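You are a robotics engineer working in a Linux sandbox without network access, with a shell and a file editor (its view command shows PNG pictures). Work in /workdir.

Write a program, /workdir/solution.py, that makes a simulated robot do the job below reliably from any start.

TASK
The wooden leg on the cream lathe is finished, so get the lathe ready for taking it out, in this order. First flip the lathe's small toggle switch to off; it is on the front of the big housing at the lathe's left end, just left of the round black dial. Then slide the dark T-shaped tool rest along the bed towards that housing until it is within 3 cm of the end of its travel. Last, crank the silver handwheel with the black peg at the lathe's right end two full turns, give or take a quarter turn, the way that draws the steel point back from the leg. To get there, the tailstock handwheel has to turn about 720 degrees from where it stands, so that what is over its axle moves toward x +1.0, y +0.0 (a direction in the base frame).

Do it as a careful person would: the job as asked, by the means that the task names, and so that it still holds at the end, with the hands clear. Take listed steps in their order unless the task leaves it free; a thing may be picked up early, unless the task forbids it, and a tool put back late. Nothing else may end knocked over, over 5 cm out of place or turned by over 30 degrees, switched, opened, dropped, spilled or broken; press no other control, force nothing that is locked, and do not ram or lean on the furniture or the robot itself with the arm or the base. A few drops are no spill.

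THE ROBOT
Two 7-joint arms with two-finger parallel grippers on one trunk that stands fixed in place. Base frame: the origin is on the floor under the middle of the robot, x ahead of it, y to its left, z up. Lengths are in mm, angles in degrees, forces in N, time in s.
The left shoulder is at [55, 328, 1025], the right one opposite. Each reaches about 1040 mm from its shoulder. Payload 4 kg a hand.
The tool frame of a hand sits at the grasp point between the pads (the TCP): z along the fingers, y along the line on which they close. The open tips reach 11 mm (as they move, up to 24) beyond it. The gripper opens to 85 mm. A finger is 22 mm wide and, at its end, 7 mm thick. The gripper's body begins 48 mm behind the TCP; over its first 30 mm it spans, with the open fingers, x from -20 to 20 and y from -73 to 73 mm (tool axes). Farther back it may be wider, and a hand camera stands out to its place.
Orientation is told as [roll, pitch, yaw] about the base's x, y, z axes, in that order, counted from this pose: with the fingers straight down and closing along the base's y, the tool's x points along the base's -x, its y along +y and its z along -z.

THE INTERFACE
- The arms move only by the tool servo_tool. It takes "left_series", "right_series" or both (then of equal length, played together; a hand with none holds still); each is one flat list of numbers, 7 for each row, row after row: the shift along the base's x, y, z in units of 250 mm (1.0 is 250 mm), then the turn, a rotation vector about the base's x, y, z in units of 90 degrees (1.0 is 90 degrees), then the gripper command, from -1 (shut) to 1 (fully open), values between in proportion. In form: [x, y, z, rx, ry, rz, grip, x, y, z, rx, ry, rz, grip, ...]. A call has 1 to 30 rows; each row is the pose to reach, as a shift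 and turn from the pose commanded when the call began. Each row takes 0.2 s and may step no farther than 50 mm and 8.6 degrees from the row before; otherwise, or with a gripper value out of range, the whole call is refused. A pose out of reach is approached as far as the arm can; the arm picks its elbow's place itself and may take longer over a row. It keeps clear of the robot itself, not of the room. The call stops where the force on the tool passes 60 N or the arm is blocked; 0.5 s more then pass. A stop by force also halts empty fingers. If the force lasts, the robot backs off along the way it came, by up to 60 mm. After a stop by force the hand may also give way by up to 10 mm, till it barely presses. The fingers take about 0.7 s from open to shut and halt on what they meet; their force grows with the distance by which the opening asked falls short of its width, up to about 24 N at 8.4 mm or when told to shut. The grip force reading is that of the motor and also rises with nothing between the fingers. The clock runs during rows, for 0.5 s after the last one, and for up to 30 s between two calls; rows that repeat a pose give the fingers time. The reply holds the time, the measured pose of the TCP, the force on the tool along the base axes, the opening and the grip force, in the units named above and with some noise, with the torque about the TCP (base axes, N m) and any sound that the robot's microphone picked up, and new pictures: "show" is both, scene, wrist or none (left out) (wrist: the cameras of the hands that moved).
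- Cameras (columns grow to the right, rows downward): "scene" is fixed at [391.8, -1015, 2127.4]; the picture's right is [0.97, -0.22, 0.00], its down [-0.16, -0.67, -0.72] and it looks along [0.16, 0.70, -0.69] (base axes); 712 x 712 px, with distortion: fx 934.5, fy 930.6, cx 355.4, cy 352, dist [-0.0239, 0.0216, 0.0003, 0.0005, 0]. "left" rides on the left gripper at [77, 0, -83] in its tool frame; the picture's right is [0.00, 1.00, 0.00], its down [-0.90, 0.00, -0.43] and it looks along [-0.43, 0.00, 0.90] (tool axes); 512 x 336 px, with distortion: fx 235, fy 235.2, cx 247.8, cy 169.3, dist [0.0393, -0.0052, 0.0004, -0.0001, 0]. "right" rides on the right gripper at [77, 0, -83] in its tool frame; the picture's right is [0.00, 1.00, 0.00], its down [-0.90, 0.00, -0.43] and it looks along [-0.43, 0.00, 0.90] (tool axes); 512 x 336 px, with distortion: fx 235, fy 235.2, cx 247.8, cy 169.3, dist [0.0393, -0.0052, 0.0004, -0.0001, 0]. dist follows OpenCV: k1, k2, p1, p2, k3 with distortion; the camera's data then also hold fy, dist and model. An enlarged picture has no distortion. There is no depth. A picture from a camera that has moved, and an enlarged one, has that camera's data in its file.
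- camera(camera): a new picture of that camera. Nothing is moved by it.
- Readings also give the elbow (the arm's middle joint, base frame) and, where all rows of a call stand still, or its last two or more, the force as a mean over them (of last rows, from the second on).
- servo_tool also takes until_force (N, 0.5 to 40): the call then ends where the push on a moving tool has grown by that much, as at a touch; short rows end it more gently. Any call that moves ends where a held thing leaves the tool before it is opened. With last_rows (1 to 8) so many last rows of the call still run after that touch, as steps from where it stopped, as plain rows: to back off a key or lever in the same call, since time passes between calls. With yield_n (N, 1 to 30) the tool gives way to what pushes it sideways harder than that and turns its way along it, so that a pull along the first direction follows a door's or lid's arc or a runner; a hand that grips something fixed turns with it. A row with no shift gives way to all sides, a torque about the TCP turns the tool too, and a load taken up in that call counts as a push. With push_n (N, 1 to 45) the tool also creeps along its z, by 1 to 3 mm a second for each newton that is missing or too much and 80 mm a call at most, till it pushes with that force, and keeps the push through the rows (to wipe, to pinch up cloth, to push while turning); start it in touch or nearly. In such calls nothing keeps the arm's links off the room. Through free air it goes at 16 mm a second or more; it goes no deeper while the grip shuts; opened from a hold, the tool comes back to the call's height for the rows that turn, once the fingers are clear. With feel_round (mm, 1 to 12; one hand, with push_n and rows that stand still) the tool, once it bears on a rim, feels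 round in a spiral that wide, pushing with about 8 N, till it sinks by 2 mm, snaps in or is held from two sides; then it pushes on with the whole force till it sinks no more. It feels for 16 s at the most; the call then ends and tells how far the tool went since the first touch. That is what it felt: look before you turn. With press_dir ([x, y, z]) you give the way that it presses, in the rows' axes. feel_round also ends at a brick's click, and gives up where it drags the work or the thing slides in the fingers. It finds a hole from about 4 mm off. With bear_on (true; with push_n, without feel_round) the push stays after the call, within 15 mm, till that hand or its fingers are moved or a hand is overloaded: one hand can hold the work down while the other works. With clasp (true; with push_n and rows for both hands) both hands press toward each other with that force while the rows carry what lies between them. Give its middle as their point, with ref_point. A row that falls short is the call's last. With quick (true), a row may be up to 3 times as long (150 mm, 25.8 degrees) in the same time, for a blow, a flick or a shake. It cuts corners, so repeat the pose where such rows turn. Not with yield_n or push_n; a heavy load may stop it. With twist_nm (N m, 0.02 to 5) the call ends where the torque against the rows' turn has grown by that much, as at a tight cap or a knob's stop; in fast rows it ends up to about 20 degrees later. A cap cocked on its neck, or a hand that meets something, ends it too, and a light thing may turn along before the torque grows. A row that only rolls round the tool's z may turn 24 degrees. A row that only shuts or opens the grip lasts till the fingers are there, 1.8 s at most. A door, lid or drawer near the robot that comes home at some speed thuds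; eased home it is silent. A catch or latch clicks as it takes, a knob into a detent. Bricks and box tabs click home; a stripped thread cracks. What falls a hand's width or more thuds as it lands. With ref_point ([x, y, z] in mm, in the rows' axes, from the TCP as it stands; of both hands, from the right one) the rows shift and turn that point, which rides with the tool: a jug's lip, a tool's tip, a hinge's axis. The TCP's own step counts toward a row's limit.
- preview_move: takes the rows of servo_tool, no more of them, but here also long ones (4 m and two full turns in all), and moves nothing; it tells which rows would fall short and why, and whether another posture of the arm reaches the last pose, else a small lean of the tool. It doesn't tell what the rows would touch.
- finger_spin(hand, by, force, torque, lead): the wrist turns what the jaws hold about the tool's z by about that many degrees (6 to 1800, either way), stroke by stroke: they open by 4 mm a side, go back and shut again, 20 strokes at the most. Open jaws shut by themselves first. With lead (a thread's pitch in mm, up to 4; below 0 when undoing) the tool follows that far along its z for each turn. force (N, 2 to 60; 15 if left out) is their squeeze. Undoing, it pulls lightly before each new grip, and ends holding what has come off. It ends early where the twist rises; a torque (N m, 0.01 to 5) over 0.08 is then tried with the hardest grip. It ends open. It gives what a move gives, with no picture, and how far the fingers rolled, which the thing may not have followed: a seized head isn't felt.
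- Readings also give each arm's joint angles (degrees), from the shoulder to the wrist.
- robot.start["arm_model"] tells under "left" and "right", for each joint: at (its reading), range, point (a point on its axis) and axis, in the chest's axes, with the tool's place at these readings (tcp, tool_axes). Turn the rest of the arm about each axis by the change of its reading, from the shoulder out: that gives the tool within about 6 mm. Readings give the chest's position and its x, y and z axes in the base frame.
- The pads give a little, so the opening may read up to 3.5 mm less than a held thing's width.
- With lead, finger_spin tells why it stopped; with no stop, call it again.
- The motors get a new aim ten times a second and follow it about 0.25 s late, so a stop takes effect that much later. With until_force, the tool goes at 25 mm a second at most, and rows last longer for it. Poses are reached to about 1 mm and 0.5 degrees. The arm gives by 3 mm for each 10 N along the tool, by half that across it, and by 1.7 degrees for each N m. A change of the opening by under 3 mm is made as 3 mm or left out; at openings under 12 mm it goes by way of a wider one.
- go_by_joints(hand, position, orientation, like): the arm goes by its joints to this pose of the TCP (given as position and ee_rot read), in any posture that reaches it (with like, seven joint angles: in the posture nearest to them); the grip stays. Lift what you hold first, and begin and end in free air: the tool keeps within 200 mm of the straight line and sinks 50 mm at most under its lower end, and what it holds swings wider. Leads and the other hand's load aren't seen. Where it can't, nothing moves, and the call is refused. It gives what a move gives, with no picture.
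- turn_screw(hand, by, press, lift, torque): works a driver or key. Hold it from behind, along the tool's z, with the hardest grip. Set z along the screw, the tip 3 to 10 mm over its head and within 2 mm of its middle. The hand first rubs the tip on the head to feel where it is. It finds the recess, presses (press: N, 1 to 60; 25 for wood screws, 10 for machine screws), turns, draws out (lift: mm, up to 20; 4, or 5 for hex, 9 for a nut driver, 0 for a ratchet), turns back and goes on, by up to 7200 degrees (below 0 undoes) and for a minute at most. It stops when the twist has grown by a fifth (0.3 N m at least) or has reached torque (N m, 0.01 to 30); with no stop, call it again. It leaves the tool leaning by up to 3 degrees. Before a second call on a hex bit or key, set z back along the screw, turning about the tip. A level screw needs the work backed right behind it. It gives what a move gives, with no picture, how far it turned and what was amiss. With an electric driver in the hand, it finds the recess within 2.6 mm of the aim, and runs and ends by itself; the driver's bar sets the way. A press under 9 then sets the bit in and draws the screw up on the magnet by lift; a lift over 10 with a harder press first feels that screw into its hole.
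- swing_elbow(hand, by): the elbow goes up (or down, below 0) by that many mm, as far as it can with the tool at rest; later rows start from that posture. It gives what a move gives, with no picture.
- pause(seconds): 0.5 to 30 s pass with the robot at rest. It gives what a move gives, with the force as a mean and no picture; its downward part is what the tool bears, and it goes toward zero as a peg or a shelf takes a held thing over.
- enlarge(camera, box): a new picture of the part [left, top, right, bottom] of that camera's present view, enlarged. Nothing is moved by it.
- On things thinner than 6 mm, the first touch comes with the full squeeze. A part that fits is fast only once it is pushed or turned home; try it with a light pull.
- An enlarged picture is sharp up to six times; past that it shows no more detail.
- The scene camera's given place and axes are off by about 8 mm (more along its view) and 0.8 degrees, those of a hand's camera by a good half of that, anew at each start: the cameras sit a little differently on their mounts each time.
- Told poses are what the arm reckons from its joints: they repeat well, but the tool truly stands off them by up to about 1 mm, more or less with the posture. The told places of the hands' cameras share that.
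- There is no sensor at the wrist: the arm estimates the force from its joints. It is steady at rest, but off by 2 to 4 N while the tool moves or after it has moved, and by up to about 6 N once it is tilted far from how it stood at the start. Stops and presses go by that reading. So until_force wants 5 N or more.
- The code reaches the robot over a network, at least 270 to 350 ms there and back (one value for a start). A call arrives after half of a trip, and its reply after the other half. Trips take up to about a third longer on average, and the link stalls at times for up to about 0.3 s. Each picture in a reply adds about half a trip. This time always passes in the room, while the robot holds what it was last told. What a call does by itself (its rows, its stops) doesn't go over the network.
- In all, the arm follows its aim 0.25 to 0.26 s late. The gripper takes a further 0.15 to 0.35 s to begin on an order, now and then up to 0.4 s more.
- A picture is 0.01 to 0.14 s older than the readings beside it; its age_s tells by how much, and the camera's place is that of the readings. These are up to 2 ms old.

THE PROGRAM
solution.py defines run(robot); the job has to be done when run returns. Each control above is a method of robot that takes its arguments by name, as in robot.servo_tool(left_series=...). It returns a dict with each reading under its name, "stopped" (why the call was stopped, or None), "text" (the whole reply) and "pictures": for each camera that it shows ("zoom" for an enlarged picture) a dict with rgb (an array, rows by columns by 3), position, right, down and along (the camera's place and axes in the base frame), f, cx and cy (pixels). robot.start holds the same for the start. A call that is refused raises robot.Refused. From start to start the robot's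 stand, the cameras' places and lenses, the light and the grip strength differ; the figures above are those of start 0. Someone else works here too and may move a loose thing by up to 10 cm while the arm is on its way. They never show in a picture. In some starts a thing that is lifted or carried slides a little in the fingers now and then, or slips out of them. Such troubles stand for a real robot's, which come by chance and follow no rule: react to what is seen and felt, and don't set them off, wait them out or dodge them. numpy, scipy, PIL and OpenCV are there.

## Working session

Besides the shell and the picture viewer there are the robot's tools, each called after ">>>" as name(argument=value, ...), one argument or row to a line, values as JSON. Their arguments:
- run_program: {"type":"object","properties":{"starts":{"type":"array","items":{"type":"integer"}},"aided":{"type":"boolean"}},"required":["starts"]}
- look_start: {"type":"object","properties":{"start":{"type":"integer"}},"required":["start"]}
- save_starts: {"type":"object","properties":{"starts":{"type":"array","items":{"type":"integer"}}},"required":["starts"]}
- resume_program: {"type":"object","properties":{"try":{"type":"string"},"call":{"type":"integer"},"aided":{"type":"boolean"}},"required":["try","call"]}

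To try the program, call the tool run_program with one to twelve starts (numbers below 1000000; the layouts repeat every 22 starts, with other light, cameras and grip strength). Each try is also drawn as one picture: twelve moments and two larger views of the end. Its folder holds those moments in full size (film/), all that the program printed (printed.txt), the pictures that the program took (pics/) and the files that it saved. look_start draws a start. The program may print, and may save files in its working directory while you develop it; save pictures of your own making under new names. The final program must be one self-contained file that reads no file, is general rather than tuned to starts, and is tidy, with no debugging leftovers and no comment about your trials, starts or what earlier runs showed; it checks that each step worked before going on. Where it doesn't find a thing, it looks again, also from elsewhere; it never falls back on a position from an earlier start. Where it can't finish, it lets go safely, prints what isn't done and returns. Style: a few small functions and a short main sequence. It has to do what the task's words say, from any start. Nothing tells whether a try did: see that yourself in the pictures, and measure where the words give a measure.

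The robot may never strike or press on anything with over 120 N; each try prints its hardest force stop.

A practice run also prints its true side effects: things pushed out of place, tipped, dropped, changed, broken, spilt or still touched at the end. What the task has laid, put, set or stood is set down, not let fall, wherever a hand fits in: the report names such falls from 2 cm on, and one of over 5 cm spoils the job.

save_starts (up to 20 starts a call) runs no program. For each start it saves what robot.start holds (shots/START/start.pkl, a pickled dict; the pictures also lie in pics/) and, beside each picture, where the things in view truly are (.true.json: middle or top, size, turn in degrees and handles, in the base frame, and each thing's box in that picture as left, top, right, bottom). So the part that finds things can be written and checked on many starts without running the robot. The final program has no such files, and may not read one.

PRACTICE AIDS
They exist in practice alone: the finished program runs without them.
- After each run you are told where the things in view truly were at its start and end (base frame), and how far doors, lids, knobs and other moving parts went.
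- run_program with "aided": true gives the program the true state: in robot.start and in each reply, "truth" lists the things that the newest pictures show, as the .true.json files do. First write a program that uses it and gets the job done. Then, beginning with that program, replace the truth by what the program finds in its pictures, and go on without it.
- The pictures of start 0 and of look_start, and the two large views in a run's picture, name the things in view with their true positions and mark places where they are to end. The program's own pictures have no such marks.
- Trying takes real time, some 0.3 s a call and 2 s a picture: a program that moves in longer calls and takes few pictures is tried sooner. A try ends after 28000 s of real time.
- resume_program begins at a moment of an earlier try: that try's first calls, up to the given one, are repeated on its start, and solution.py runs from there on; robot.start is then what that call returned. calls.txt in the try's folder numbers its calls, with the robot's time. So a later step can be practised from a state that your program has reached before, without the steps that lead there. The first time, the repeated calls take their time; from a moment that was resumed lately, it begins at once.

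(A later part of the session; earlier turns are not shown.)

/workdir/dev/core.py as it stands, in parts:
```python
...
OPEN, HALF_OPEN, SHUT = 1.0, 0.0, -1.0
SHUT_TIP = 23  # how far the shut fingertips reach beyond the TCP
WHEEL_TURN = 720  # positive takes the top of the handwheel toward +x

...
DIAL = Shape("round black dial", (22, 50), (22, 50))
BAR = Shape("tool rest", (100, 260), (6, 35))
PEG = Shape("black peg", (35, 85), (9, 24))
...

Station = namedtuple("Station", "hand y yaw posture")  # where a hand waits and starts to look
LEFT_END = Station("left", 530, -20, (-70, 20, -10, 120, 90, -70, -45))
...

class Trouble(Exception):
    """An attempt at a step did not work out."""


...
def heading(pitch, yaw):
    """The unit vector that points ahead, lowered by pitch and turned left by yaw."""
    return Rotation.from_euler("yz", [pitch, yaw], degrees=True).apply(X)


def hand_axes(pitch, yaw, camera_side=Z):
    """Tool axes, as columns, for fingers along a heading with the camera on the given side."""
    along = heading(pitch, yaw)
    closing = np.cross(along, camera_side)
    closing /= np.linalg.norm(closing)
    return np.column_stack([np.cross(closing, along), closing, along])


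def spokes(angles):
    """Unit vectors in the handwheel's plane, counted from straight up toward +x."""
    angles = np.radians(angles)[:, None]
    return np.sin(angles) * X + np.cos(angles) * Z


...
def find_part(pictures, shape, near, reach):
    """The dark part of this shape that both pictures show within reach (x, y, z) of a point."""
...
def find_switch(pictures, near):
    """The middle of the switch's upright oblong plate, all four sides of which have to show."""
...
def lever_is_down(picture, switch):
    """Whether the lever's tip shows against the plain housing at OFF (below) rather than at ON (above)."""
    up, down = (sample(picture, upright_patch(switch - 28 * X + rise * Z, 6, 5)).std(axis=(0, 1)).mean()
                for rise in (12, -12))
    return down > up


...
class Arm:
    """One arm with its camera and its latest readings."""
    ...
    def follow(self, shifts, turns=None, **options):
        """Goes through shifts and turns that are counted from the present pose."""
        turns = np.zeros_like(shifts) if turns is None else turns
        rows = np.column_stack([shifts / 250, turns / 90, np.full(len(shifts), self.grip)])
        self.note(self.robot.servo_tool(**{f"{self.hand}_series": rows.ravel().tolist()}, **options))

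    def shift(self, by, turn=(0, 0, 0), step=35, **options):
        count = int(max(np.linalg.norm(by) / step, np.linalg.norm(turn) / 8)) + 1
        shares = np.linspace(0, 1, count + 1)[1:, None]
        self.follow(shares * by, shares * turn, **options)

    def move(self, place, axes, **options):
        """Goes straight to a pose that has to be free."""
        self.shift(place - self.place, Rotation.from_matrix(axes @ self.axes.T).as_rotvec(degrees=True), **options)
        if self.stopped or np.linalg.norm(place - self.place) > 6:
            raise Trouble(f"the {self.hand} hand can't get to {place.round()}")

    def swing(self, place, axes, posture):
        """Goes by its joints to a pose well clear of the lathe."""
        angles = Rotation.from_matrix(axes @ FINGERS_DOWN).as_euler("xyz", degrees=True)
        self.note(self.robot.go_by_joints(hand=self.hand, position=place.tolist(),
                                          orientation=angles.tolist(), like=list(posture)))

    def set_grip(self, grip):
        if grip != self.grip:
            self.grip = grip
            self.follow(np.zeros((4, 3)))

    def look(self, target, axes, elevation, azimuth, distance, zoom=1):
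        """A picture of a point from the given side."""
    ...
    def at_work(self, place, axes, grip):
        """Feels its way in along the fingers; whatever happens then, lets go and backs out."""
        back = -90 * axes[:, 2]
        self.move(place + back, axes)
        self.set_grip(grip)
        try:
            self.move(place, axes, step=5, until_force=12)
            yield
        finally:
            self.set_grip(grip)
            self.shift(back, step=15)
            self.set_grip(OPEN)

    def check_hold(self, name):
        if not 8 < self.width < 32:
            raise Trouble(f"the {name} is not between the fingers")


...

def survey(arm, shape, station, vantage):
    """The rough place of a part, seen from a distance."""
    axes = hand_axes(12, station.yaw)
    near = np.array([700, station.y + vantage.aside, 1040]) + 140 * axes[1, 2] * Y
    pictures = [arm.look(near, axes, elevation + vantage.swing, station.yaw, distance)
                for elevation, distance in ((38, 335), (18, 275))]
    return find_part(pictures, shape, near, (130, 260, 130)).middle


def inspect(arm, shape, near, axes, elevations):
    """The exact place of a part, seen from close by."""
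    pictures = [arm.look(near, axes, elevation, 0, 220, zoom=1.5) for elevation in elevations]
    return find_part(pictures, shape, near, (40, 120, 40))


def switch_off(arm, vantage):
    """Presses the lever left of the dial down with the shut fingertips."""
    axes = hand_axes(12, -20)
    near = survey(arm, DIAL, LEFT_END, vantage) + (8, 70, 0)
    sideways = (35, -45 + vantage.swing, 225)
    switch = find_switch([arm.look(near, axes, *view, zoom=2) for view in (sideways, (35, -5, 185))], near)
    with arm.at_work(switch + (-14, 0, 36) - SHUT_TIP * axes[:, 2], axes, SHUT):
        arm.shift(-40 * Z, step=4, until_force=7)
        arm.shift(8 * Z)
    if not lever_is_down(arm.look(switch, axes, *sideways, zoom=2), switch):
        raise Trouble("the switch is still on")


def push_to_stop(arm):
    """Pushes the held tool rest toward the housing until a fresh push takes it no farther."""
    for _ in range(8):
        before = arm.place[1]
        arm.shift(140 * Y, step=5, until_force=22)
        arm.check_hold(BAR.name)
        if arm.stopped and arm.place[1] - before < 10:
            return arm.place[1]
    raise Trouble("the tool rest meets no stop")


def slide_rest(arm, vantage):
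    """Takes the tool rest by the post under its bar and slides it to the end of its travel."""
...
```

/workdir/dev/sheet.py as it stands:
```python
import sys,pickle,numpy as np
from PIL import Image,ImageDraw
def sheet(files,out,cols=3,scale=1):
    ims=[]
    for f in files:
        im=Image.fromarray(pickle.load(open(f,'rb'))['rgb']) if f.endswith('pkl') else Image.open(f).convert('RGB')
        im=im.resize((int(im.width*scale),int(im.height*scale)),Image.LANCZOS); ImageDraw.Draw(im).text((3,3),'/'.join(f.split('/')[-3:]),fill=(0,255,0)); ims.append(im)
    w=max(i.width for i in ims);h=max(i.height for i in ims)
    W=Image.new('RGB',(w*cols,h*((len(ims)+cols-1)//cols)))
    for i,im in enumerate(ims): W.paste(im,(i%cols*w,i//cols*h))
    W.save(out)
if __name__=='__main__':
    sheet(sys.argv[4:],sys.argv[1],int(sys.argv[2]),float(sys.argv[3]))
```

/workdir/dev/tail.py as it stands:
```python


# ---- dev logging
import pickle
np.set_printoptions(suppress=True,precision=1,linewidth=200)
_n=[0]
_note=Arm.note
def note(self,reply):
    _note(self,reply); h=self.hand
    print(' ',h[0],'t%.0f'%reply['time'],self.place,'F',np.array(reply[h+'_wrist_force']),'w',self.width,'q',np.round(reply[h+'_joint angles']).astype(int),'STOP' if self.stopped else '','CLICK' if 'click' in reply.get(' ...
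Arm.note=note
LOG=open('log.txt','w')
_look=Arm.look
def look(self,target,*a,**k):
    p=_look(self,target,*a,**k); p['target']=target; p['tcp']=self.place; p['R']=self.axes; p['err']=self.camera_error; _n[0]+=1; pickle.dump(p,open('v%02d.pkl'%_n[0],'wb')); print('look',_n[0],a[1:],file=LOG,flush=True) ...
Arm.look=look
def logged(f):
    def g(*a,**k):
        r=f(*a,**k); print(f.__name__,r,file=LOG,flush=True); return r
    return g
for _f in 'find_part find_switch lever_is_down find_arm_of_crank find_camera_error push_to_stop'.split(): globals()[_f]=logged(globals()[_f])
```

```bash
cd /workdir/runs/010_start0; cat log.txt
```

```text
  l t0 [ 373.4  336.1 1129.7] F [0. 0. 0.] w 85.3 q [-109  -20  -78   90  -20   94 -149]   
find_camera_error [-4.3  1.6  7.7]
  r t0 [ 373.6 -335.6 1129. ] F [0. 0. 0.] w 85.3 q [105 -28  70  93  26  97 146]   
find_camera_error [1.3 3.5 0.5]
  l t11 [ 460.1  530.6 1189.9] F [-0.4  0.5  0.8] w 85.3 q [-79  10 -11 116 100 -80 -55]   
  l t12 [ 512.8  550.2 1153.6] F [-2.   0.3 -1.1] w 85.3 q [-73  19 -13 113  97 -73 -51]   
look 1 (38, -20, 335)
  l t14 [ 515.1  549.7 1032.4] F [-0.4  0.1 -0.6] w 85.3 q [-71  34 -12 121  90 -70 -26]   
look 2 (18, -20, 275)
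find_part Part(middle=array([ 653.7,  388.5, 1000.7]), length=np.float64(46.14567475528668), thickness=np.float64(33.20105323651241))
  l t17 [ 592.5  566.5 1038.2] F [-1.4  1.9 -1.3] w 85.3 q [-64  37 -14 110  87 -63 -34]   
look 3 (35, -45, 225)
  l t20 [ 571.1  448.8 1014. ] F [-0.8  2.3 -1.1] w 85.3 q [-58  34 -18 130  68 -62 -12]   
look 4 (35, -5, 185)
find_switch [662.  457.8 998.9]
  l t25 [ 544.1  496.5 1058.1] F [ 0.2 -0.8 -1.2] w 85.3 q [-66  28 -16 125  82 -64 -27]   
  l t27 [ 543.6  495.4 1058.2] F [-0.1 -2.  -1.9] w 0.0 q [-66  28 -16 125  82 -65 -27]   
  l t32 [ 627.5  465.7 1040. ] F [-2.9  0.6 -1.5] w 0.0 q [-54  34 -19 120  70 -56 -22]   
  l t35 [ 626.7  465.6 1012.5] F [-4.1  0.6  2. ] w 0.0 q [-54  38 -18 120  68 -58 -17] STOP CLICK 
  l t36 [ 627.3  465.9 1020.4] F [-2.5 -0.6  0.6] w 0.0 q [-54  37 -19 120  68 -57 -18]   
  l t38 [ 544.7  496.5 1039.4] F [-0.8 -0.1 -0.6] w 0.0 q [-65  31 -16 126  81 -65 -22]   
  l t41 [ 545.1  496.4 1039. ] F [-0.8  0.3 -0.2] w 85.3 q [-65  31 -16 126  81 -65 -22]   
  l t42 [ 592.7  565.1 1035.9] F [ 0.   0.5 -0.1] w 85.3 q [-64  38 -14 110  87 -63 -34]   
look 5 (35, -45, 225)
lever_is_down True
  l t46 [ 458.6  529.8 1189.1] F [-2.6  1.6 -1.1] w 85.3 q [-78  10 -10 117 100 -80 -55]   
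  r t55 [ 459.8    0.  1190.1] F [ 0.8  1.4 -2.8] w 85.3 q [ 72  12  -2 113 -90 -70  56]   
  r t57 [ 502.5    0.9 1153.4] F [ 0.5  1.6 -2.2] w 85.3 q [ 68  17   1 114 -84 -65  49]   
look 6 (38, 0, 335)
  r t59 [ 503.6   -0.5 1032.9] F [ 0.4  1.6 -1.8] w 85.3 q [ 68  32   1 123 -74 -69  25]   
look 7 (18, 0, 275)
find_part Part(middle=array([ 656.7,  -98.3, 1033.6]), length=np.float64(155.65814552570012), thickness=np.float64(11.62534093425824))
  r t63 [ 549.4  -93.4 1079.3] F [ 0.   0.7 -2.2] w 85.3 q [ 54  17   6 131 -58 -54  26]   
look 8 (40, 0, 220)
  r t65 [ 510.7  -94.7 1013.7] F [ 0.2  0.9 -2.1] w 85.3 q [ 57  27   2 139 -55 -66  11]   
look 9 (20, 0, 220)
find_part Part(middle=array([ 659.9, -100.7, 1031.9]), length=np.float64(157.5630436925744), thickness=np.float64(11.883021908018286))
  r t68 [ 579.  -105.5 1002.9] F [-1.1  0.9 -3. ] w 85.3 q [ 48  31   6 133 -43 -61   9]   
  r t73 [ 665.9 -100.9  980. ] F [-0.2  0.5 -2.3] w 85.3 q [ 41  39   8 121 -36 -55   9]   
  r t75 [ 665.7 -100.   980. ] F [ 0.4  2.1 -2.4] w 20.2 q [ 41  39   8 120 -37 -55   9]   
  r t82 [665.7  29.  980.1] F [ -7.1 -10.7  -0.2] w 20.2 q [ 53  45   7 103 -61 -51  27]   
  r t89 [666.  170.8 980. ] F [ -7.6 -12.3  -0.8] w 20.2 q [ 60  55   5  76 -81 -52  50]   
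  r t92 [667.5 199.8 979.7] F [-0.1 -1.8 -0.7] w 20.2 q [ 61  58   3  68 -86 -55  56] STOP  
  r t93 [667.6 199.8 979.7] F [-0.6 -3.6  0. ] w 20.2 q [ 61  58   3  68 -87 -55  57] STOP  
push_to_stop 199.8
  r t96 [666.9 199.9 978.9] F [ 0.9  0.6 -1.7] w 85.3 q [ 61  58   3  69 -86 -54  56]   
  r t99 [ 579.5  195.  1002.7] F [ 1.   0.  -2.4] w 85.3 q [ 68  51   2  80 -87 -61  52]   
  r t100 [ 552.5  203.5 1077.2] F [ 1.3  1.3 -2.2] w 85.3 q [ 69  44   0  80 -90 -63  60]   
look 10 (40, 0, 220)
  r t103 [ 513.6  203.2 1011.9] F [ 0.9  0.2 -2.6] w 85.3 q [ 73  48   0  86 -87 -65  48]   
look 11 (20, 0, 220)
find_part Part(middle=array([ 659.9,  199.3, 1031.9]), length=np.float64(157.50000000000006), thickness=np.float64(11.50983996943263))
  r t107 [ 459.4   -0.1 1190.5] F [ 1.4  0.3 -1.9] w 85.3 q [ 73  12  -1 114 -90 -70  57]   
  r t118 [ 459.7 -529.9 1190. ] F [ 2.3  0.7 -2.6] w 85.3 q [-77  10  -9 116 100 -81 -55]   
  r t119 [ 514.3 -550.5 1154.2] F [ 1.5 -0.1 -3.6] w 85.3 q [-71  18 -11 113  96 -73 -51]   
look 12 (38, 20, 335)
  r t122 [ 515.8 -549.7 1031.9] F [ 0.3  0.4 -2.7] w 85.3 q [-71  34 -12 121  90 -69 -26]   
look 13 (18, 20, 275)
find_part Part(middle=array([ 753.1, -480.8, 1079.7]), length=np.float64(55.26261895856024), thickness=np.float64(12.623487214425952))
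  r t125 [ 646.  -452.2 1131.2] F [ 1.8 -0.6 -3.8] w 85.3 q [-54  26 -21 110  82 -56 -43]   
look 14 (40, 0, 220)
  r t128 [ 602.  -451.1 1043.6] F [ 0.   0.3 -3.3] w 85.3 q [-57  34 -19 121  76 -62 -22]   
look 15 (14, 0, 220)
find_part Part(middle=array([ 748.1, -485.2, 1081.5]), length=np.float64(48.24228017470759), thickness=np.float64(12.911330733737204))
  r t133 [ 721.3 -644.9 1052. ] F [ 0.6  1.1 -4.9] w 85.3 q [-53  68 -11  37 110 -89 -76]   
look 16 (15, 70, 230)
find_arm_of_crank [-2.5  0.  31.5]
  r t138 [ 658.4 -515.6 1080.9] F [ 0.1  0.2 -3.7] w 85.3 q [ -60   41  -26  114   63  -62 -106]   
  r t140 [ 658.6 -516.  1080.9] F [ 0.3  0.  -3.4] w 42.5 q [ -60   41  -26  114   63  -62 -106]   
  r t145 [ 746.9 -491.2 1082. ] F [ 0.1  0.8 -1.4] w 42.5 q [ -50   45  -27  103   56  -53 -106]   
  r t148 [ 746.5 -491.3 1081.8] F [ 0.6  0.7 -0.9] w 14.4 q [ -50   45  -27  103   56  -53 -106]   
  r t150 [ 782.5 -491.5 1063.8] F [ 4.9 -0.4  8.9] w 15.1 q [ -46   50  -27   97   55  -52 -104]   
  r t153 [ 753.4 -491.3 1019.8] F [ 7.   0.5 -1.7] w 15.5 q [-48  53 -26 103  54 -57 -98]   
  r t156 [ 713.  -491.6 1029.4] F [ -8.2   3.6 -12.1] w 14.8 q [ -52   48  -27  110   56  -56 -100]   
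  r t158 [ 735.6 -500.7 1029.7] F [ 0.6  0.1 -2.8] w 15.1 q [ -51   46  -28  106   56  -47 -104] STOP  
  r t161 [ 735.6 -500.1 1028.4] F [ 0.9 -0.1 -3.3] w 42.8 q [ -51   46  -28  106   55  -47 -104]   
  r t163 [ 648.9 -522.5 1027.2] F [ 0.7 -0.3 -3.1] w 42.8 q [ -61   42  -27  116   62  -54 -104]   
  r t166 [ 649.5 -522.9 1027.1] F [ 0.6  1.  -3. ] w 85.0 q [ -61   42  -27  116   62  -54 -104]   
  r t169 [ 459.3 -529.8 1190.5] F [ 1.1  0.1 -3.2] w 85.0 q [-83  10 -16 116 100 -79 -56]   
  r t170 [ 460.  -529.6 1190. ] F [ 0.8  0.2 -3.6] w 85.0 q [-79  10 -11 116 100 -80 -55]   
  r t172 [ 531.6 -614.2 1176. ] F [ 0.2 -1.6 -3. ] w 85.0 q [-72  24 -11 100 100 -74 -59]   
look 17 (43, 20, 335)
  r t175 [ 523.8 -617.7 1055.4] F [ 1.9 -0.8 -3.3] w 85.0 q [-73  35 -10 108  96 -72 -39]   
look 18 (23, 20, 275)
find_part Part(middle=array([ 722.6, -482.8, 1031.5]), length=np.float64(56.20815406509573), thickness=np.float64(13.450926254074373))
  r t178 [ 629.2 -453.3 1097.2] F [ 0.6 -0.8 -3.9] w 85.0 q [-55  29 -19 114  80 -58 -36]   
look 19 (45, 0, 220)
  r t181 [ 571.2 -453.4  995.1] F [ 0.6 -1.7 -3.7] w 85.0 q [-60  41 -18 126  76 -65 -11]   
look 20 (14, 0, 220)
find_part Part(middle=array([ 723.3, -485.6, 1030.3]), length=np.float64(49.5), thickness=np.float64(12.47039699654574))
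  r t185 [ 714.5 -650.6  999. ] F [ 0.4  0.  -4.5] w 85.0 q [-54  72 -10  38 110 -89 -70]   
look 21 (15, 75, 230)
find_arm_of_crank [-28.   0. -19.]
  r t190 [ 634.5 -516.5 1031.1] F [ 0.7 -0.5 -2. ] w 85.0 q [-62  47 -25 119  63 -66 -96]   
  r t193 [ 634.4 -516.6 1031. ] F [ 0.8 -0.5 -2. ] w 42.1 q [-62  47 -25 119  63 -66 -96]   
  r t197 [ 721.2 -492.7 1030.5] F [ 0.   1.6 -2. ] w 42.1 q [-52  50 -27 108  56 -59 -97]   
  r t201 [ 721.4 -492.8 1030.5] F [ 0.4  1.4 -1.7] w 15.1 q [-52  50 -27 108  56 -59 -97]   
  r t203 [ 726.8 -492.8 1073.8] F [-6.3  1.4 -9.1] w 14.4 q [ -53   45  -29  106   57  -54 -104]   
  r t206 [ 778.5 -492.5 1073.9] F [-0.3 -0.5  0.6] w 14.4 q [ -48   49  -28   98   56  -51 -105]   
  r t209 [ 772.6 -492.2 1026.3] F [10.9  0.2 -0.3] w 14.4 q [ -48   54  -27   99   55  -55 -100]   
  r t212 [ 719.8 -491.9 1025.6] F [ -2.9   1.4 -11.2] w 14.8 q [-52  51 -27 108  56 -59 -97]   
  r t214 [ 731.  -496.1 1075.5] F [  9.1  -3.1 -16.8] w 14.8 q [ -52   45  -28  106   57  -54 -104]   
  r t217 [ 745.7 -495.6 1081.5] F [ -0.7  -1.8 -11.9] w 14.8 q [ -51   46  -28  103   57  -53 -105]   
  r t220 [ 745.8 -495.6 1081.4] F [ 1.   1.1 -2.3] w 42.8 q [ -51   46  -28  103   57  -53 -105]   
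  r t222 [ 659.5 -515.3 1083.2] F [ 1.8  0.7 -2.6] w 42.8 q [ -61   41  -28  114   63  -60 -105]   
  r t224 [ 659.4 -515.3 1082.8] F [ 1.7  0.9 -2.8] w 85.0 q [ -61   41  -28  114   63  -60 -105]   
  r t228 [ 654.6 -459.1 1147.4] F [ 0.1  1.2 -3.5] w 85.0 q [-53  26 -20 106  84 -56 -48]   
look 22 (45, 0, 220)
  r t231 [ 596.6 -459.2 1044.8] F [ 2.3  0.1 -2.6] w 85.0 q [-58  34 -17 121  77 -63 -23]   
look 23 (14, 0, 220)
  r t234 [ 458.9 -530.2 1189.5] F [ 1.  -0.1 -3.4] w 85.0 q [-77  10  -9 116 100 -81 -55]   
  r t236 [ 460.  -530.1 1189.4] F [ 0.9  0.3 -3.1] w 85.0 q [-77  10  -9 116 100 -81 -55]   
  r t238 [ 497.1 -446.3 1130.3] F [ 1.1  0.3 -2.6] w 85.0 q [-68  10 -14 131  86 -69 -39]   
look 24 (33, 20, 335)
  r t240 [ 510.1 -441.3 1009.8] F [ 0.1  1.1 -2.4] w 85.0 q [-64  33 -16 138  74 -67  -7]   
look 25 (13, 20, 275)
find_part Part(middle=array([ 747.2, -485.6, 1080.2]), length=np.float64(44.91280794708018), thickness=np.float64(11.75854799106705))
  r t243 [ 629.7 -455.8 1116.4] F [ 0.3 -0.1 -4.5] w 85.0 q [-56  27 -21 112  82 -58 -40]   
look 26 (35, 0, 220)
  r t246 [ 595.5 -457.1 1043.5] F [ 0.9 -0.2 -2.8] w 85.0 q [-59  34 -19 121  78 -62 -23]   
look 27 (14, 0, 220)
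find_part Part(middle=array([ 746.1, -484.9, 1080.5]), length=np.float64(49.62996180787414), thickness=np.float64(12.81181614611449))
  r t249 [ 701.6 -636.6 1049.6] F [ 1.7 -0.5 -4.3] w 85.0 q [-54  65 -12  44 111 -88 -72]   
look 28 (15, 65, 230)
find_arm_of_crank [-5.  0. 31.]
  r t255 [ 656.7 -515.1 1080.9] F [ 1.   1.1 -3. ] w 85.0 q [ -60   40  -26  115   62  -61 -105]   
  r t257 [ 656.8 -515.8 1081.2] F [ 1.1  1.1 -3.1] w 42.8 q [ -60   40  -26  115   62  -61 -105]   
  r t262 [ 744.2 -491.4 1080. ] F [ 0.6  2.1 -3.5] w 42.8 q [ -50   45  -28  103   57  -54 -106]   
  r t264 [ 744.  -491.9 1081.6] F [ 0.9  1.7 -0.9] w 14.8 q [ -50   45  -28  103   56  -54 -106]   
  r t267 [ 745.6 -491.8 1081.7] F [-0.5  1.2  0. ] w 14.8 q [ -50   45  -28  103   57  -54 -106]   
  r t269 [ 746.5 -492.2 1080.7] F [ 0.6  2.1 -3.8] w 42.5 q [ -50   46  -28  103   57  -54 -106]   
  r t271 [ 659.6 -515.1 1080.9] F [ 0.2  1.  -2.3] w 42.5 q [ -60   41  -27  114   63  -61 -105]   
  r t273 [ 659.6 -515.3 1080.8] F [ 0.2  0.9 -2.3] w 85.3 q [ -60   41  -27  114   63  -61 -105]   
  r t276 [ 629.4 -455.1 1118.1] F [ 1.4 -0.3 -3.3] w 85.3 q [-54  26 -18 113  81 -59 -40]   
look 29 (35, 0, 220)
  r t279 [ 596.4 -455.6 1045.2] F [ 0.2  0.1 -2.9] w 85.3 q [-56  34 -16 121  77 -64 -24]   
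look 30 (14, 0, 220)
find_part Part(middle=array([ 747.6, -484.8, 1080.4]), length=np.float64(49.37480951126864), thickness=np.float64(13.27491613737484))
  r t283 [ 702.4 -636.1 1048.6] F [ 1.   0.2 -1.8] w 85.3 q [-54  65  -9  45 110 -89 -71]   
look 31 (15, 65, 230)
find_arm_of_crank [-3.5  0.  31. ]
  r t288 [ 459.6 -530.5 1191.6] F [ 1.4  0.1 -3.4] w 85.3 q [-74  10  -5 116 100 -82 -54]   
```

View /workdir/runs/010_start0/film.png

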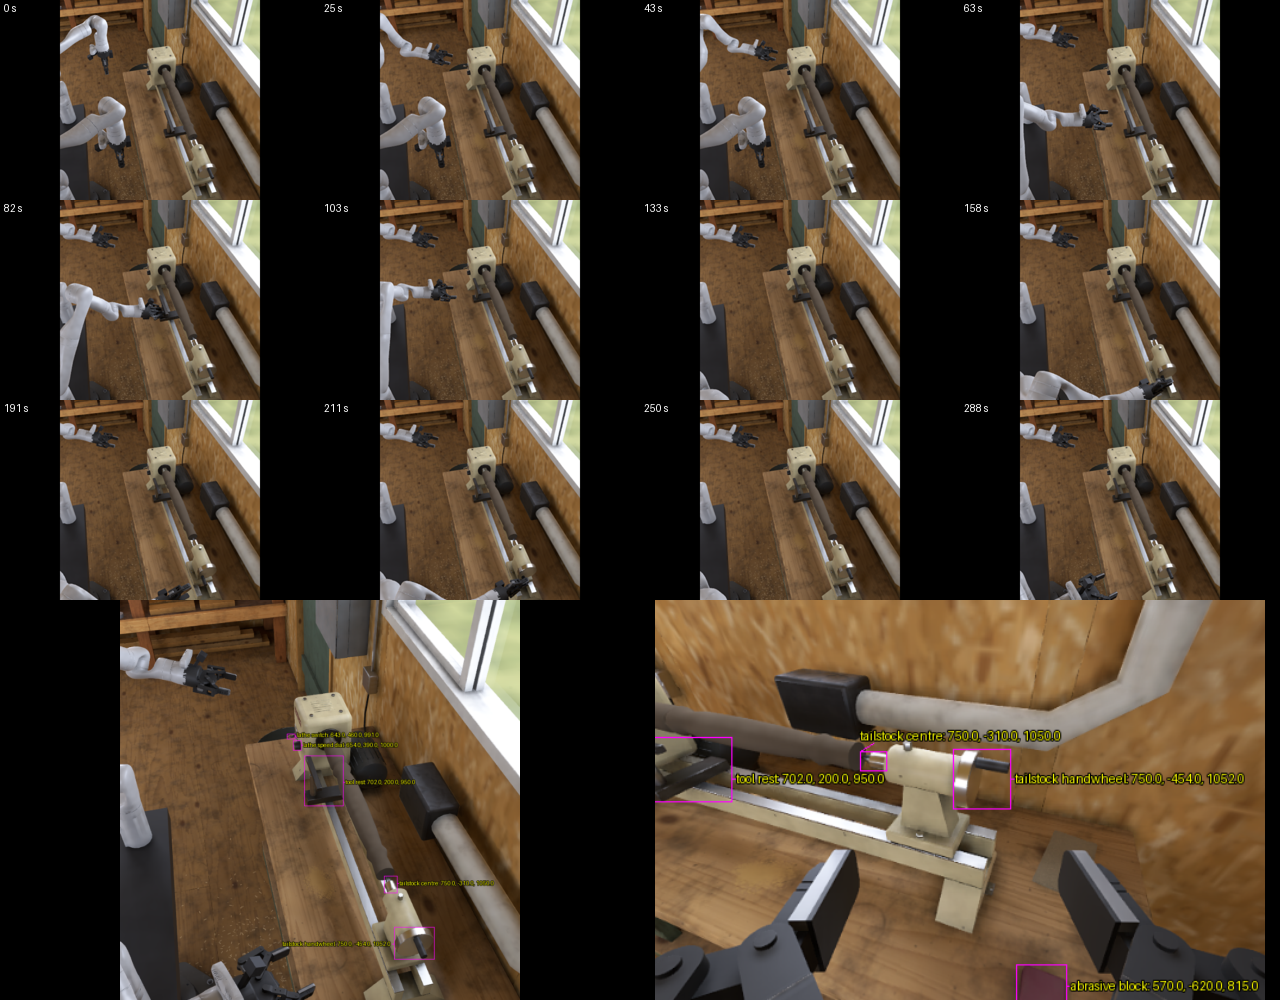

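```bash
cd /workdir/runs/010_start0; sed -n 62,82p calls.txt | cut -c1-260; cd ../../dev; python3 sheet.py ../pics/b.png 4 0.75 ../runs/010_start0/v{14,15,16,21,22,23,19,20,03,05,08,11}.pkl
```

```text
62 133.3 s camera
63 133.8 s enlarge
64 138.1 s servo_tool
65 140.4 s servo_tool
66 145.1 s servo_tool
67 147.5 s servo_tool
68 150.1 s servo_tool
69 152.8 s servo_tool
70 155.5 s servo_tool
71 158.4 s servo_tool
72 160.6 s servo_tool
73 163.4 s servo_tool
74 165.7 s servo_tool
75 169.0 s servo_tool
76 170.3 s go_by_joints
77 172.2 s servo_tool
78 172.6 s camera
79 175.2 s servo_tool
80 175.6 s camera
81 178.5 s servo_tool
82 178.8 s camera
```

View /workdir/pics/b.png

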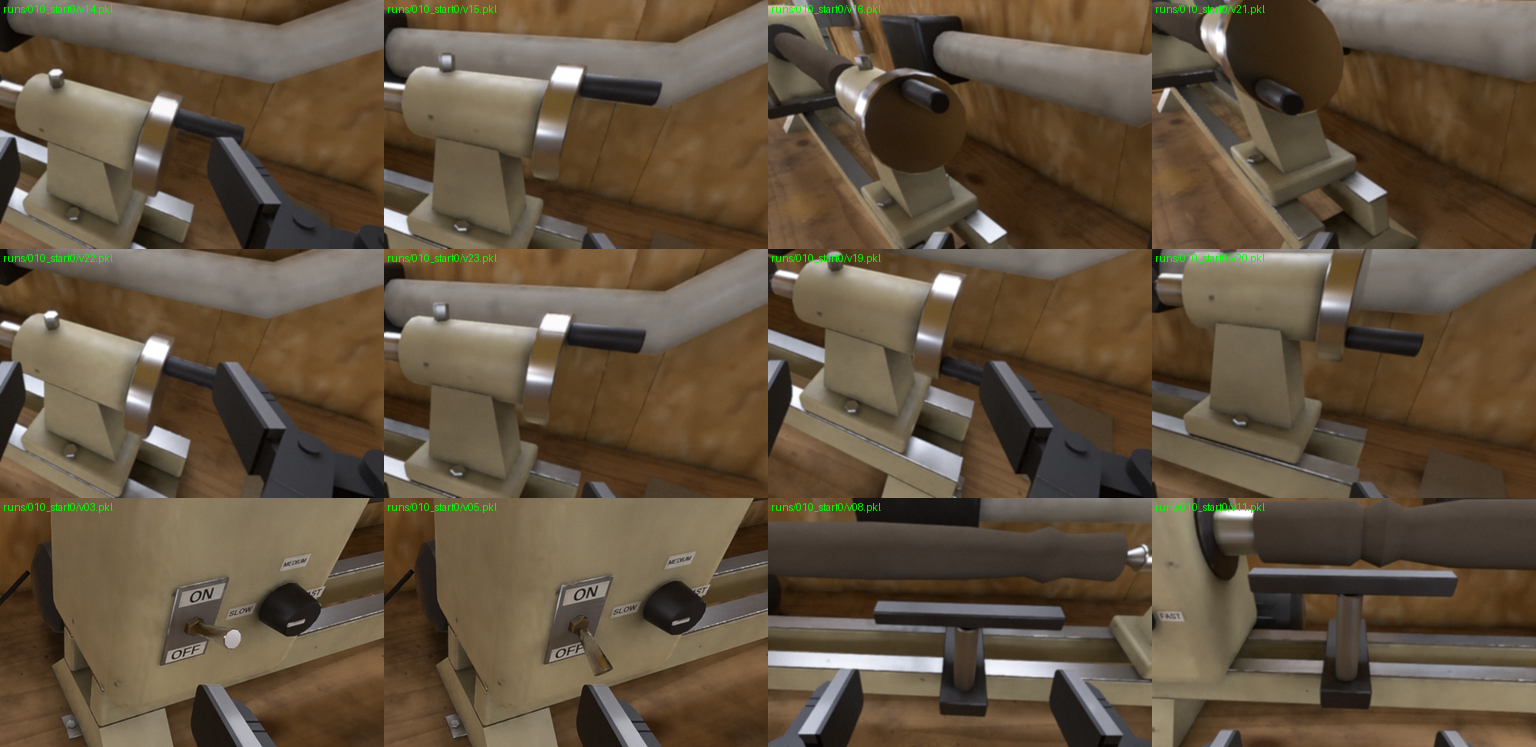

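```bash
cd /workdir/dev; cat > exp_crank.py <<'E'

np.set_printoptions(suppress=True,precision=1,linewidth=200)
def wheel_angle(r):
    t=r.get('truth'); t=t['things'] if isinstance(t,dict) else t
    for x in t or []:
        if x['name']=='tailstock handwheel': return {k:v for k,v in x.items() if k not in('name','box','size','middle','handles','pivot','axis')}
def run(robot):
    arm=Arm.__new__(Arm); arm.robot,arm.hand,arm.grip=robot,'right',0.0; arm.note(robot.start)
    robot.camera(camera='right')
    last={}
    n=Arm.note
    def note(self,r): n(self,r); last['r']=r
    Arm.note=note
    def tell(tag):
        r=last['r']; print(tag,arm.place-[750,-450,1050],np.array(r['right_wrist_force']),arm.width,r['stopped'],wheel_angle(r))
    arm.set_grip(SHUT); tell('grip'); loose=(arm.width+6)/42.5-1
    path=lambda a: spokes(a)*(32+7.5,0,32)
    a=0
    for end in (45,135,225,315,405,495,585,675,720):
        tight=abs(np.cos(np.radians((a+end)/2)))>.7
        arm.set_grip(SHUT if tight else loose); tell('  set')
        for b in np.arange(a,end,45):
            arc=path(np.linspace(b,b+45,6)); arm.follow(arc[1:]-arc[0]); tell('%s %d'%('T' if tight else 'L',b+45))
            if arm.stopped: return
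        a=end
    arm.set_grip(0.0); arm.shift(-90*arm.axes[:,2])
E
cat core.py exp_crank.py > ../solution.py
```

```text
(no output)
```

>>> resume_program(
  try="010_start0",
  call=66,
  aided=true,
)

```text
start 0: the program ran to its end; ended at 202 s after 28 calls; force stops 0; side effects: none; picture: runs/011_start0/film.png
truly, at the start (base frame, mm): lathe switch middle [643.0, 460.0, 1009.0], turned to 50.0 degrees (shut 0.0, open 50.0); tool rest middle [702.0, -100.0, 950.0], slid to 0.0 (shut 0.0, open 300.0); tailstock handwheel middle [750.0, -454.0, 1052.0], turned to -0.0 degrees (shut -1080.0, open 60.0); lathe speed dial middle [654.0, 390.0, 1000.0], turned to 0.0 degrees (shut 0.0, open 180.0); tailstock centre middle [750.0, -305.0, 1050.0], slid to -0.0 (shut -9.0, open 0.0)
truly, at the end (base frame, mm): lathe switch middle [643.0, 460.0, 991.0], turned to -0.0 degrees (shut 0.0, open 50.0); tool rest middle [702.0, 200.0, 950.0], slid to 300.0 (shut 0.0, open 300.0); tailstock handwheel middle [750.0, -454.0, 1052.0], turned to -717.3 degrees (shut -1080.0, open 60.0); tailstock centre middle [750.0, -310.0, 1050.0], slid to -6.0 (shut -9.0, open 0.0); lathe speed dial middle [654.0, 390.0, 1000.0], turned to 0.0 degrees (shut 0.0, open 180.0)
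truly, parts that move: lathe switch turns from 0 (shut) to 50 (open) degrees: 50 at the start, -0 to 50 on the way, -0 at the end; tool rest slides from 0 (shut) to 300 (open) mm: 0 at the start, 0 to 300 on the way, 300 at the end; tailstock handwheel turns from -1080 (shut) to 60 (open) degrees: -0 at the start, -717.3 to -0 on the way, -717.3 at the end; lathe speed dial turns from 0 (shut) to 180 (open) degrees: 0 at the start, 0 to 0 on the way, 0 at the end; tailstock centre slides from -9 (shut) to 0 (open) mm: -0 at the start, -6 to -0 on the way, -6 at the end; turned leg turns from 0 (shut) to 360 (open) degrees: 142534 at the start, 142534 to 142534 on the way, 142534 at the end
048.0], 'moves': 'turns', 'now': -220.4, 'shut_open': [-1080.0, 60.0]}
L 270 [-43.3 -41.2  -1. ] [-2.3 -0.1 -6.6] 21.2 None {'centre': [748.0, -454.0, 1050.0], 'moves': 'turns', 'now': -263.1, 'shut_open': [-1080.0, 60.0]}
L 315 [-31.2 -41.9  21.7] [ 0.2  0.5 -5.7] 21.2 None {'centre': [748.0, -454.0, 1051.0], 'moves': 'turns', 'now': -306.1, 'shut_open': [-1080.0, 60.0]}
  set [-30.4 -41.6  21.8] [ 4.1 -0.2 -3.1] 14.8 None {'centre': [748.0, -454.0, 1051.0], 'moves': 'turns', 'now': -312.9, 'shut_open': [-1080.0, 60.0]}
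T 360 [ -4.3 -41.8  32. ] [-1.   2.3 -6.7] 14.4 None {'centre': [750.0, -454.0, 1052.0], 'moves': 'turns', 'now': -357.4, 'shut_open': [-1080.0, 60.0]}
T 405 [ 22.3 -41.9  25.2] [-3.3  0.2 -2.9] 14.8 None {'centre': [751.0, -454.0, 1052.0], 'moves': 'turns', 'now': -398.6, 'shut_open': [-1080.0, 60.0]}
  set [ 24.7 -41.5  22.3] [ 1.3  0.1 -1.5] 20.5 None {'centre': [751.0, -454.0, 1052.0], 'moves': 'turns', 'now': -399.2, 'shut_open': [-1080.0, 60.0]}
L 450 [ 36.5 -40.7   0.4] [ 0.8  1.2 -0.8] 20.9 None {'centre': [752.0, -454.0, 1050.0], 'moves': 'turns', 'now': -443.2, 'shut_open': [-1080.0, 60.0]}
L 495 [ 24.3 -41.5 -23.1] [0.8 0.2 0. ] 20.9 None {'centre': [752.0, -454.0, 1049.0], 'moves': 'turns', 'now': -488.5, 'shut_open': [-1080.0, 60.0]}
  set [ 24.  -41.8 -21.5] [-0.9  1.5  0.4] 14.4 None {'centre': [752.0, -454.0, 1049.0], 'moves': 'turns', 'now': -491.8, 'shut_open': [-1080.0, 60.0]}
T 540 [ -3.2 -41.7 -32.1] [ 2.6  0.  -0.8] 14.8 None {'centre': [750.0, -454.0, 1048.0], 'moves': 'turns', 'now': -537.5, 'shut_open': [-1080.0, 60.0]}
T 585 [-30.7 -41.9 -24. ] [ 3.8  1.7 -1.9] 14.8 None {'centre': [749.0, -454.0, 1048.0], 'moves': 'turns', 'now': -582.1, 'shut_open': [-1080.0, 60.0]}
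  set [-31.8 -41.4 -23.6] [ 0.1  2.2 -2.9] 20.5 None {'centre': [749.0, -454.0, 1048.0], 'moves': 'turns', 'now': -582.6, 'shut_open': [-1080.0, 60.0]}
L 630 [-43.3 -41.7  -0.3] [-0.1  1.5 -5.3] 21.2 None {'centre': [748.0, -454.0, 1050.0], 'moves': 'turns', 'now': -624.3, 'shut_open': [-1080.0, 60.0]}
L 675 [-31.8 -42.1  21.3] [-0.8  2.3 -6.2] 21.2 None {'centre': [748.0, -454.0, 1051.0], 'moves': 'turns', 'now': -665.2, 'shut_open': [-1080.0, 60.0]}
  set [-31.1 -41.5  21.7] [ 0.2  1.9 -3.8] 14.8 None {'centre': [748.0, -454.0, 1051.0], 'moves': 'turns', 'now': -673.1, 'shut_open': [-1080.0, 60.0]}
T 720 [ -4.1 -41.7  31.6] [-0.7  1.3 -3. ] 14.8 None {'centre': [750.0, -454.0, 1052.0], 'moves': 'turns', 'now': -716.7, 'shut_open': [-1080.0, 60.0]}
```

```bash
cd /workdir/dev; python3 - <<'E'
s=open('core.py').read()
a=s.index('Station = namedtuple'); b=s.index('class Trouble')
s=s[:a]+'''Station = namedtuple("Station", "hand gaze yaw posture")  # which hand looks where for a part
LEFT_END = Station("left", np.array([700, 480, 1040]), -20, (-70, 20, -10, 120, 90, -70, -45))
MIDDLE = Station("right", np.array([700, 0, 1040]), 0, (70, 12, 0, 115, -90, -70, 55))
RIGHT_END = Station("right", np.array([700, -480, 1040]), 20, (-70, 20, -10, 120, 90, -70, -45))

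Vantage = namedtuple("Vantage", "aside swing")  # shift along the bed and change of the viewing angle
VANTAGES = (Vantage(0, 0), Vantage(-70, 4), Vantage(70, -4), Vantage(0, -8))


'''+s[b:]
s=s.replace("WHEEL_TURN = 720  # positive takes the top of the handwheel toward +x","WHEEL_TURN, WHEEL_SLACK = 720, 30  # counted so that the top of the handwheel moves toward +x")
s=s.replace('find_arm_of_crank','find_crank')
s=s.replace('''        self.move(place + back, axes)
''','''        self.move(place + back, axes)
''')
a=s.index('def survey(')
s=s[:a]+'''def survey(arm, shape, station, vantage):
    """The rough place of a part, seen from a distance."""
    near, axes = station.gaze + vantage.aside * Y, hand_axes(12, station.yaw)
    pictures = [arm.look(near, axes, elevation + vantage.swing, station.yaw, distance)
                for elevation, distance in ((37, 335), (18, 275))]
    return find_part(pictures, shape, near, (130, 260, 130)).middle


def pinpoint(arm, shape, near, yaw, elevations):
    """A part as it is seen from close by, from two heights."""
    pictures = [arm.look(near, hand_axes(15, yaw), elevation, yaw / 4, 220, zoom=1.5) for elevation in elevations]
    return find_part(pictures, shape, near, (40, 120, 40))


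def switch_off(arm, vantage):
    """Presses the lever left of the dial down with the shut fingertips."""
    axes = hand_axes(12, -20)
    near = survey(arm, DIAL, LEFT_END, vantage) + (8, 70, 0)
    oblique, frontal = (35, -45 + vantage.swing, 225), (35 + vantage.swing, -5, 185)
    switch = find_switch([arm.look(near, axes, *view, zoom=2) for view in (oblique, frontal)], near)
    with arm.at_work(switch + (-14, 0, 36) - SHUT_TIP * axes[:, 2], axes, SHUT):
        arm.shift(-40 * Z, step=4, until_force=8)
        arm.shift(8 * Z)
    if not lever_is_down(arm.look(switch, axes, *oblique, zoom=2), switch):
        raise Trouble("the switch is still on")


def push_to_stop(arm):
    """Pushes the held tool rest toward the housing until a fresh push takes it no farther."""
    for _ in range(8):
        before = arm.place[1]
        arm.shift(140 * Y, step=5, until_force=22)
        arm.check_hold(BAR.name)
        if arm.stopped and arm.place[1] - before < 10:
            return
    raise Trouble("the tool rest meets no stop")


def slide_rest(arm, vantage):
    """Takes the tool rest by the post under its bar and slides it to the end of its travel."""
    view = (-8, (37 + vantage.swing, 19))
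    bar = pinpoint(arm, BAR, survey(arm, BAR, MIDDLE, vantage), *view).middle
    with arm.at_work(bar + (6, 0, -52), hand_axes(15, 5), OPEN):
        arm.set_grip(SHUT)
        arm.check_hold(BAR.name)
        push_to_stop(arm)
        at_stop = np.array([bar[0], arm.place[1], bar[2]])
    if abs(pinpoint(arm, BAR, at_stop, *view).middle[1] - at_stop[1]) > 15:
        raise Trouble("the tool rest has not stayed at its stop")


class Handwheel:
    """The tailstock's handwheel; keeps count of its turn from one attempt to the next."""

    def __init__(self):
        self.angle = self.goal = self.centre = self.oval = None

    def sight(self, arm, near, vantage):
        """Measures the peg's circle and sets the counted angle right by the one that is seen."""
        peg = pinpoint(arm, PEG, near, 20, (35 + vantage.swing, 12))
        crank = find_crank(arm.look(peg.middle, hand_axes(10, 40), 22, 64 + vantage.swing, 230, zoom=1.5), peg)
        seen = np.degrees(np.arctan2(crank[0], crank[2]))
        if self.goal is None:
            self.angle, self.goal = seen, seen + WHEEL_TURN
        self.angle += (seen - self.angle + 180) % 360 - 180
        self.centre = peg.middle - crank - 7 * Y
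        self.oval = np.linalg.norm(crank) + peg.thickness / 2 * X

    def hand_path(self, *angles):
        """Where the hand has to be: the peg's circle, widened since the peg rolls between the pads."""
        return self.centre + self.oval * spokes(angles)

    def turn(self, arm):
        """Squeezes the peg over the top and under the bottom; up and down it is led loosely, so as not to bind."""
        arm.set_grip(SHUT)
        arm.check_hold(PEG.name)
        loose = (arm.width + 6) / 42.5 - 1
        while self.angle < self.goal:
            quarter = (self.angle + 45) // 90
            end = min(90 * quarter + 45, self.goal)
            arm.set_grip(loose if quarter % 2 else SHUT)
            arm.check_hold(PEG.name)
            path = self.hand_path(*np.linspace(self.angle, end, 11))
            arm.follow(path[1:] - path[0])
            self.angle = end
            arm.check_hold(PEG.name)
            if arm.stopped or arm.force > 25:
                raise Trouble("the handwheel resists")

    def crank(self, arm, vantage):
        """Cranks the wheel by its peg for what is left of the two turns."""
        self.sight(arm, survey(arm, PEG, RIGHT_END, vantage), vantage)
        if self.angle < self.goal - WHEEL_SLACK:
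            with arm.at_work(self.hand_path(self.angle)[0], hand_axes(0, 15, camera_side=-Y), HALF_OPEN):
                self.turn(arm)
            self.sight(arm, self.hand_path(self.angle)[0], vantage)
        if abs(self.goal - self.angle) > WHEEL_SLACK:
            raise Trouble(f"the handwheel is {self.goal - self.angle:.0f} degrees short")


def persist(step, arm, station):
    """Tries a step from one vantage after another, drawing back after each; tells whether it worked."""
    clear = station.gaze - 290 * heading(32, station.yaw), hand_axes(12, station.yaw)
    for vantage in VANTAGES:
        try:
            arm.swing(*clear, station.posture)
            try:
                step(arm, vantage)
                return True
            finally:
                arm.move(*clear)
        except (Trouble, arm.robot.Refused) as trouble:
            print("Attempt failed:", trouble)
    return False


def run(robot):
    arms = {hand: Arm(robot, hand) for hand in ("left", "right")}
    steps = [("switch the lathe off", switch_off, LEFT_END),
             ("slide the tool rest to the housing", slide_rest, MIDDLE),
             ("crank the handwheel two turns back", Handwheel().crank, RIGHT_END)]
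    for index, (name, step, station) in enumerate(steps):
        if not persist(step, arms[station.hand], station):
            print("Not done:", "; ".join(left for left, _, _ in steps[index:]))
            return
        print("Done:", name)
'''
open('core.py','w').write(s)
E
sed -i 's/find_arm_of_crank/find_crank/; s/ push_to_stop//' tail.py; cat core.py tail.py > ../solution.py; python3 -c "import core"
```

```text
(no output)
```

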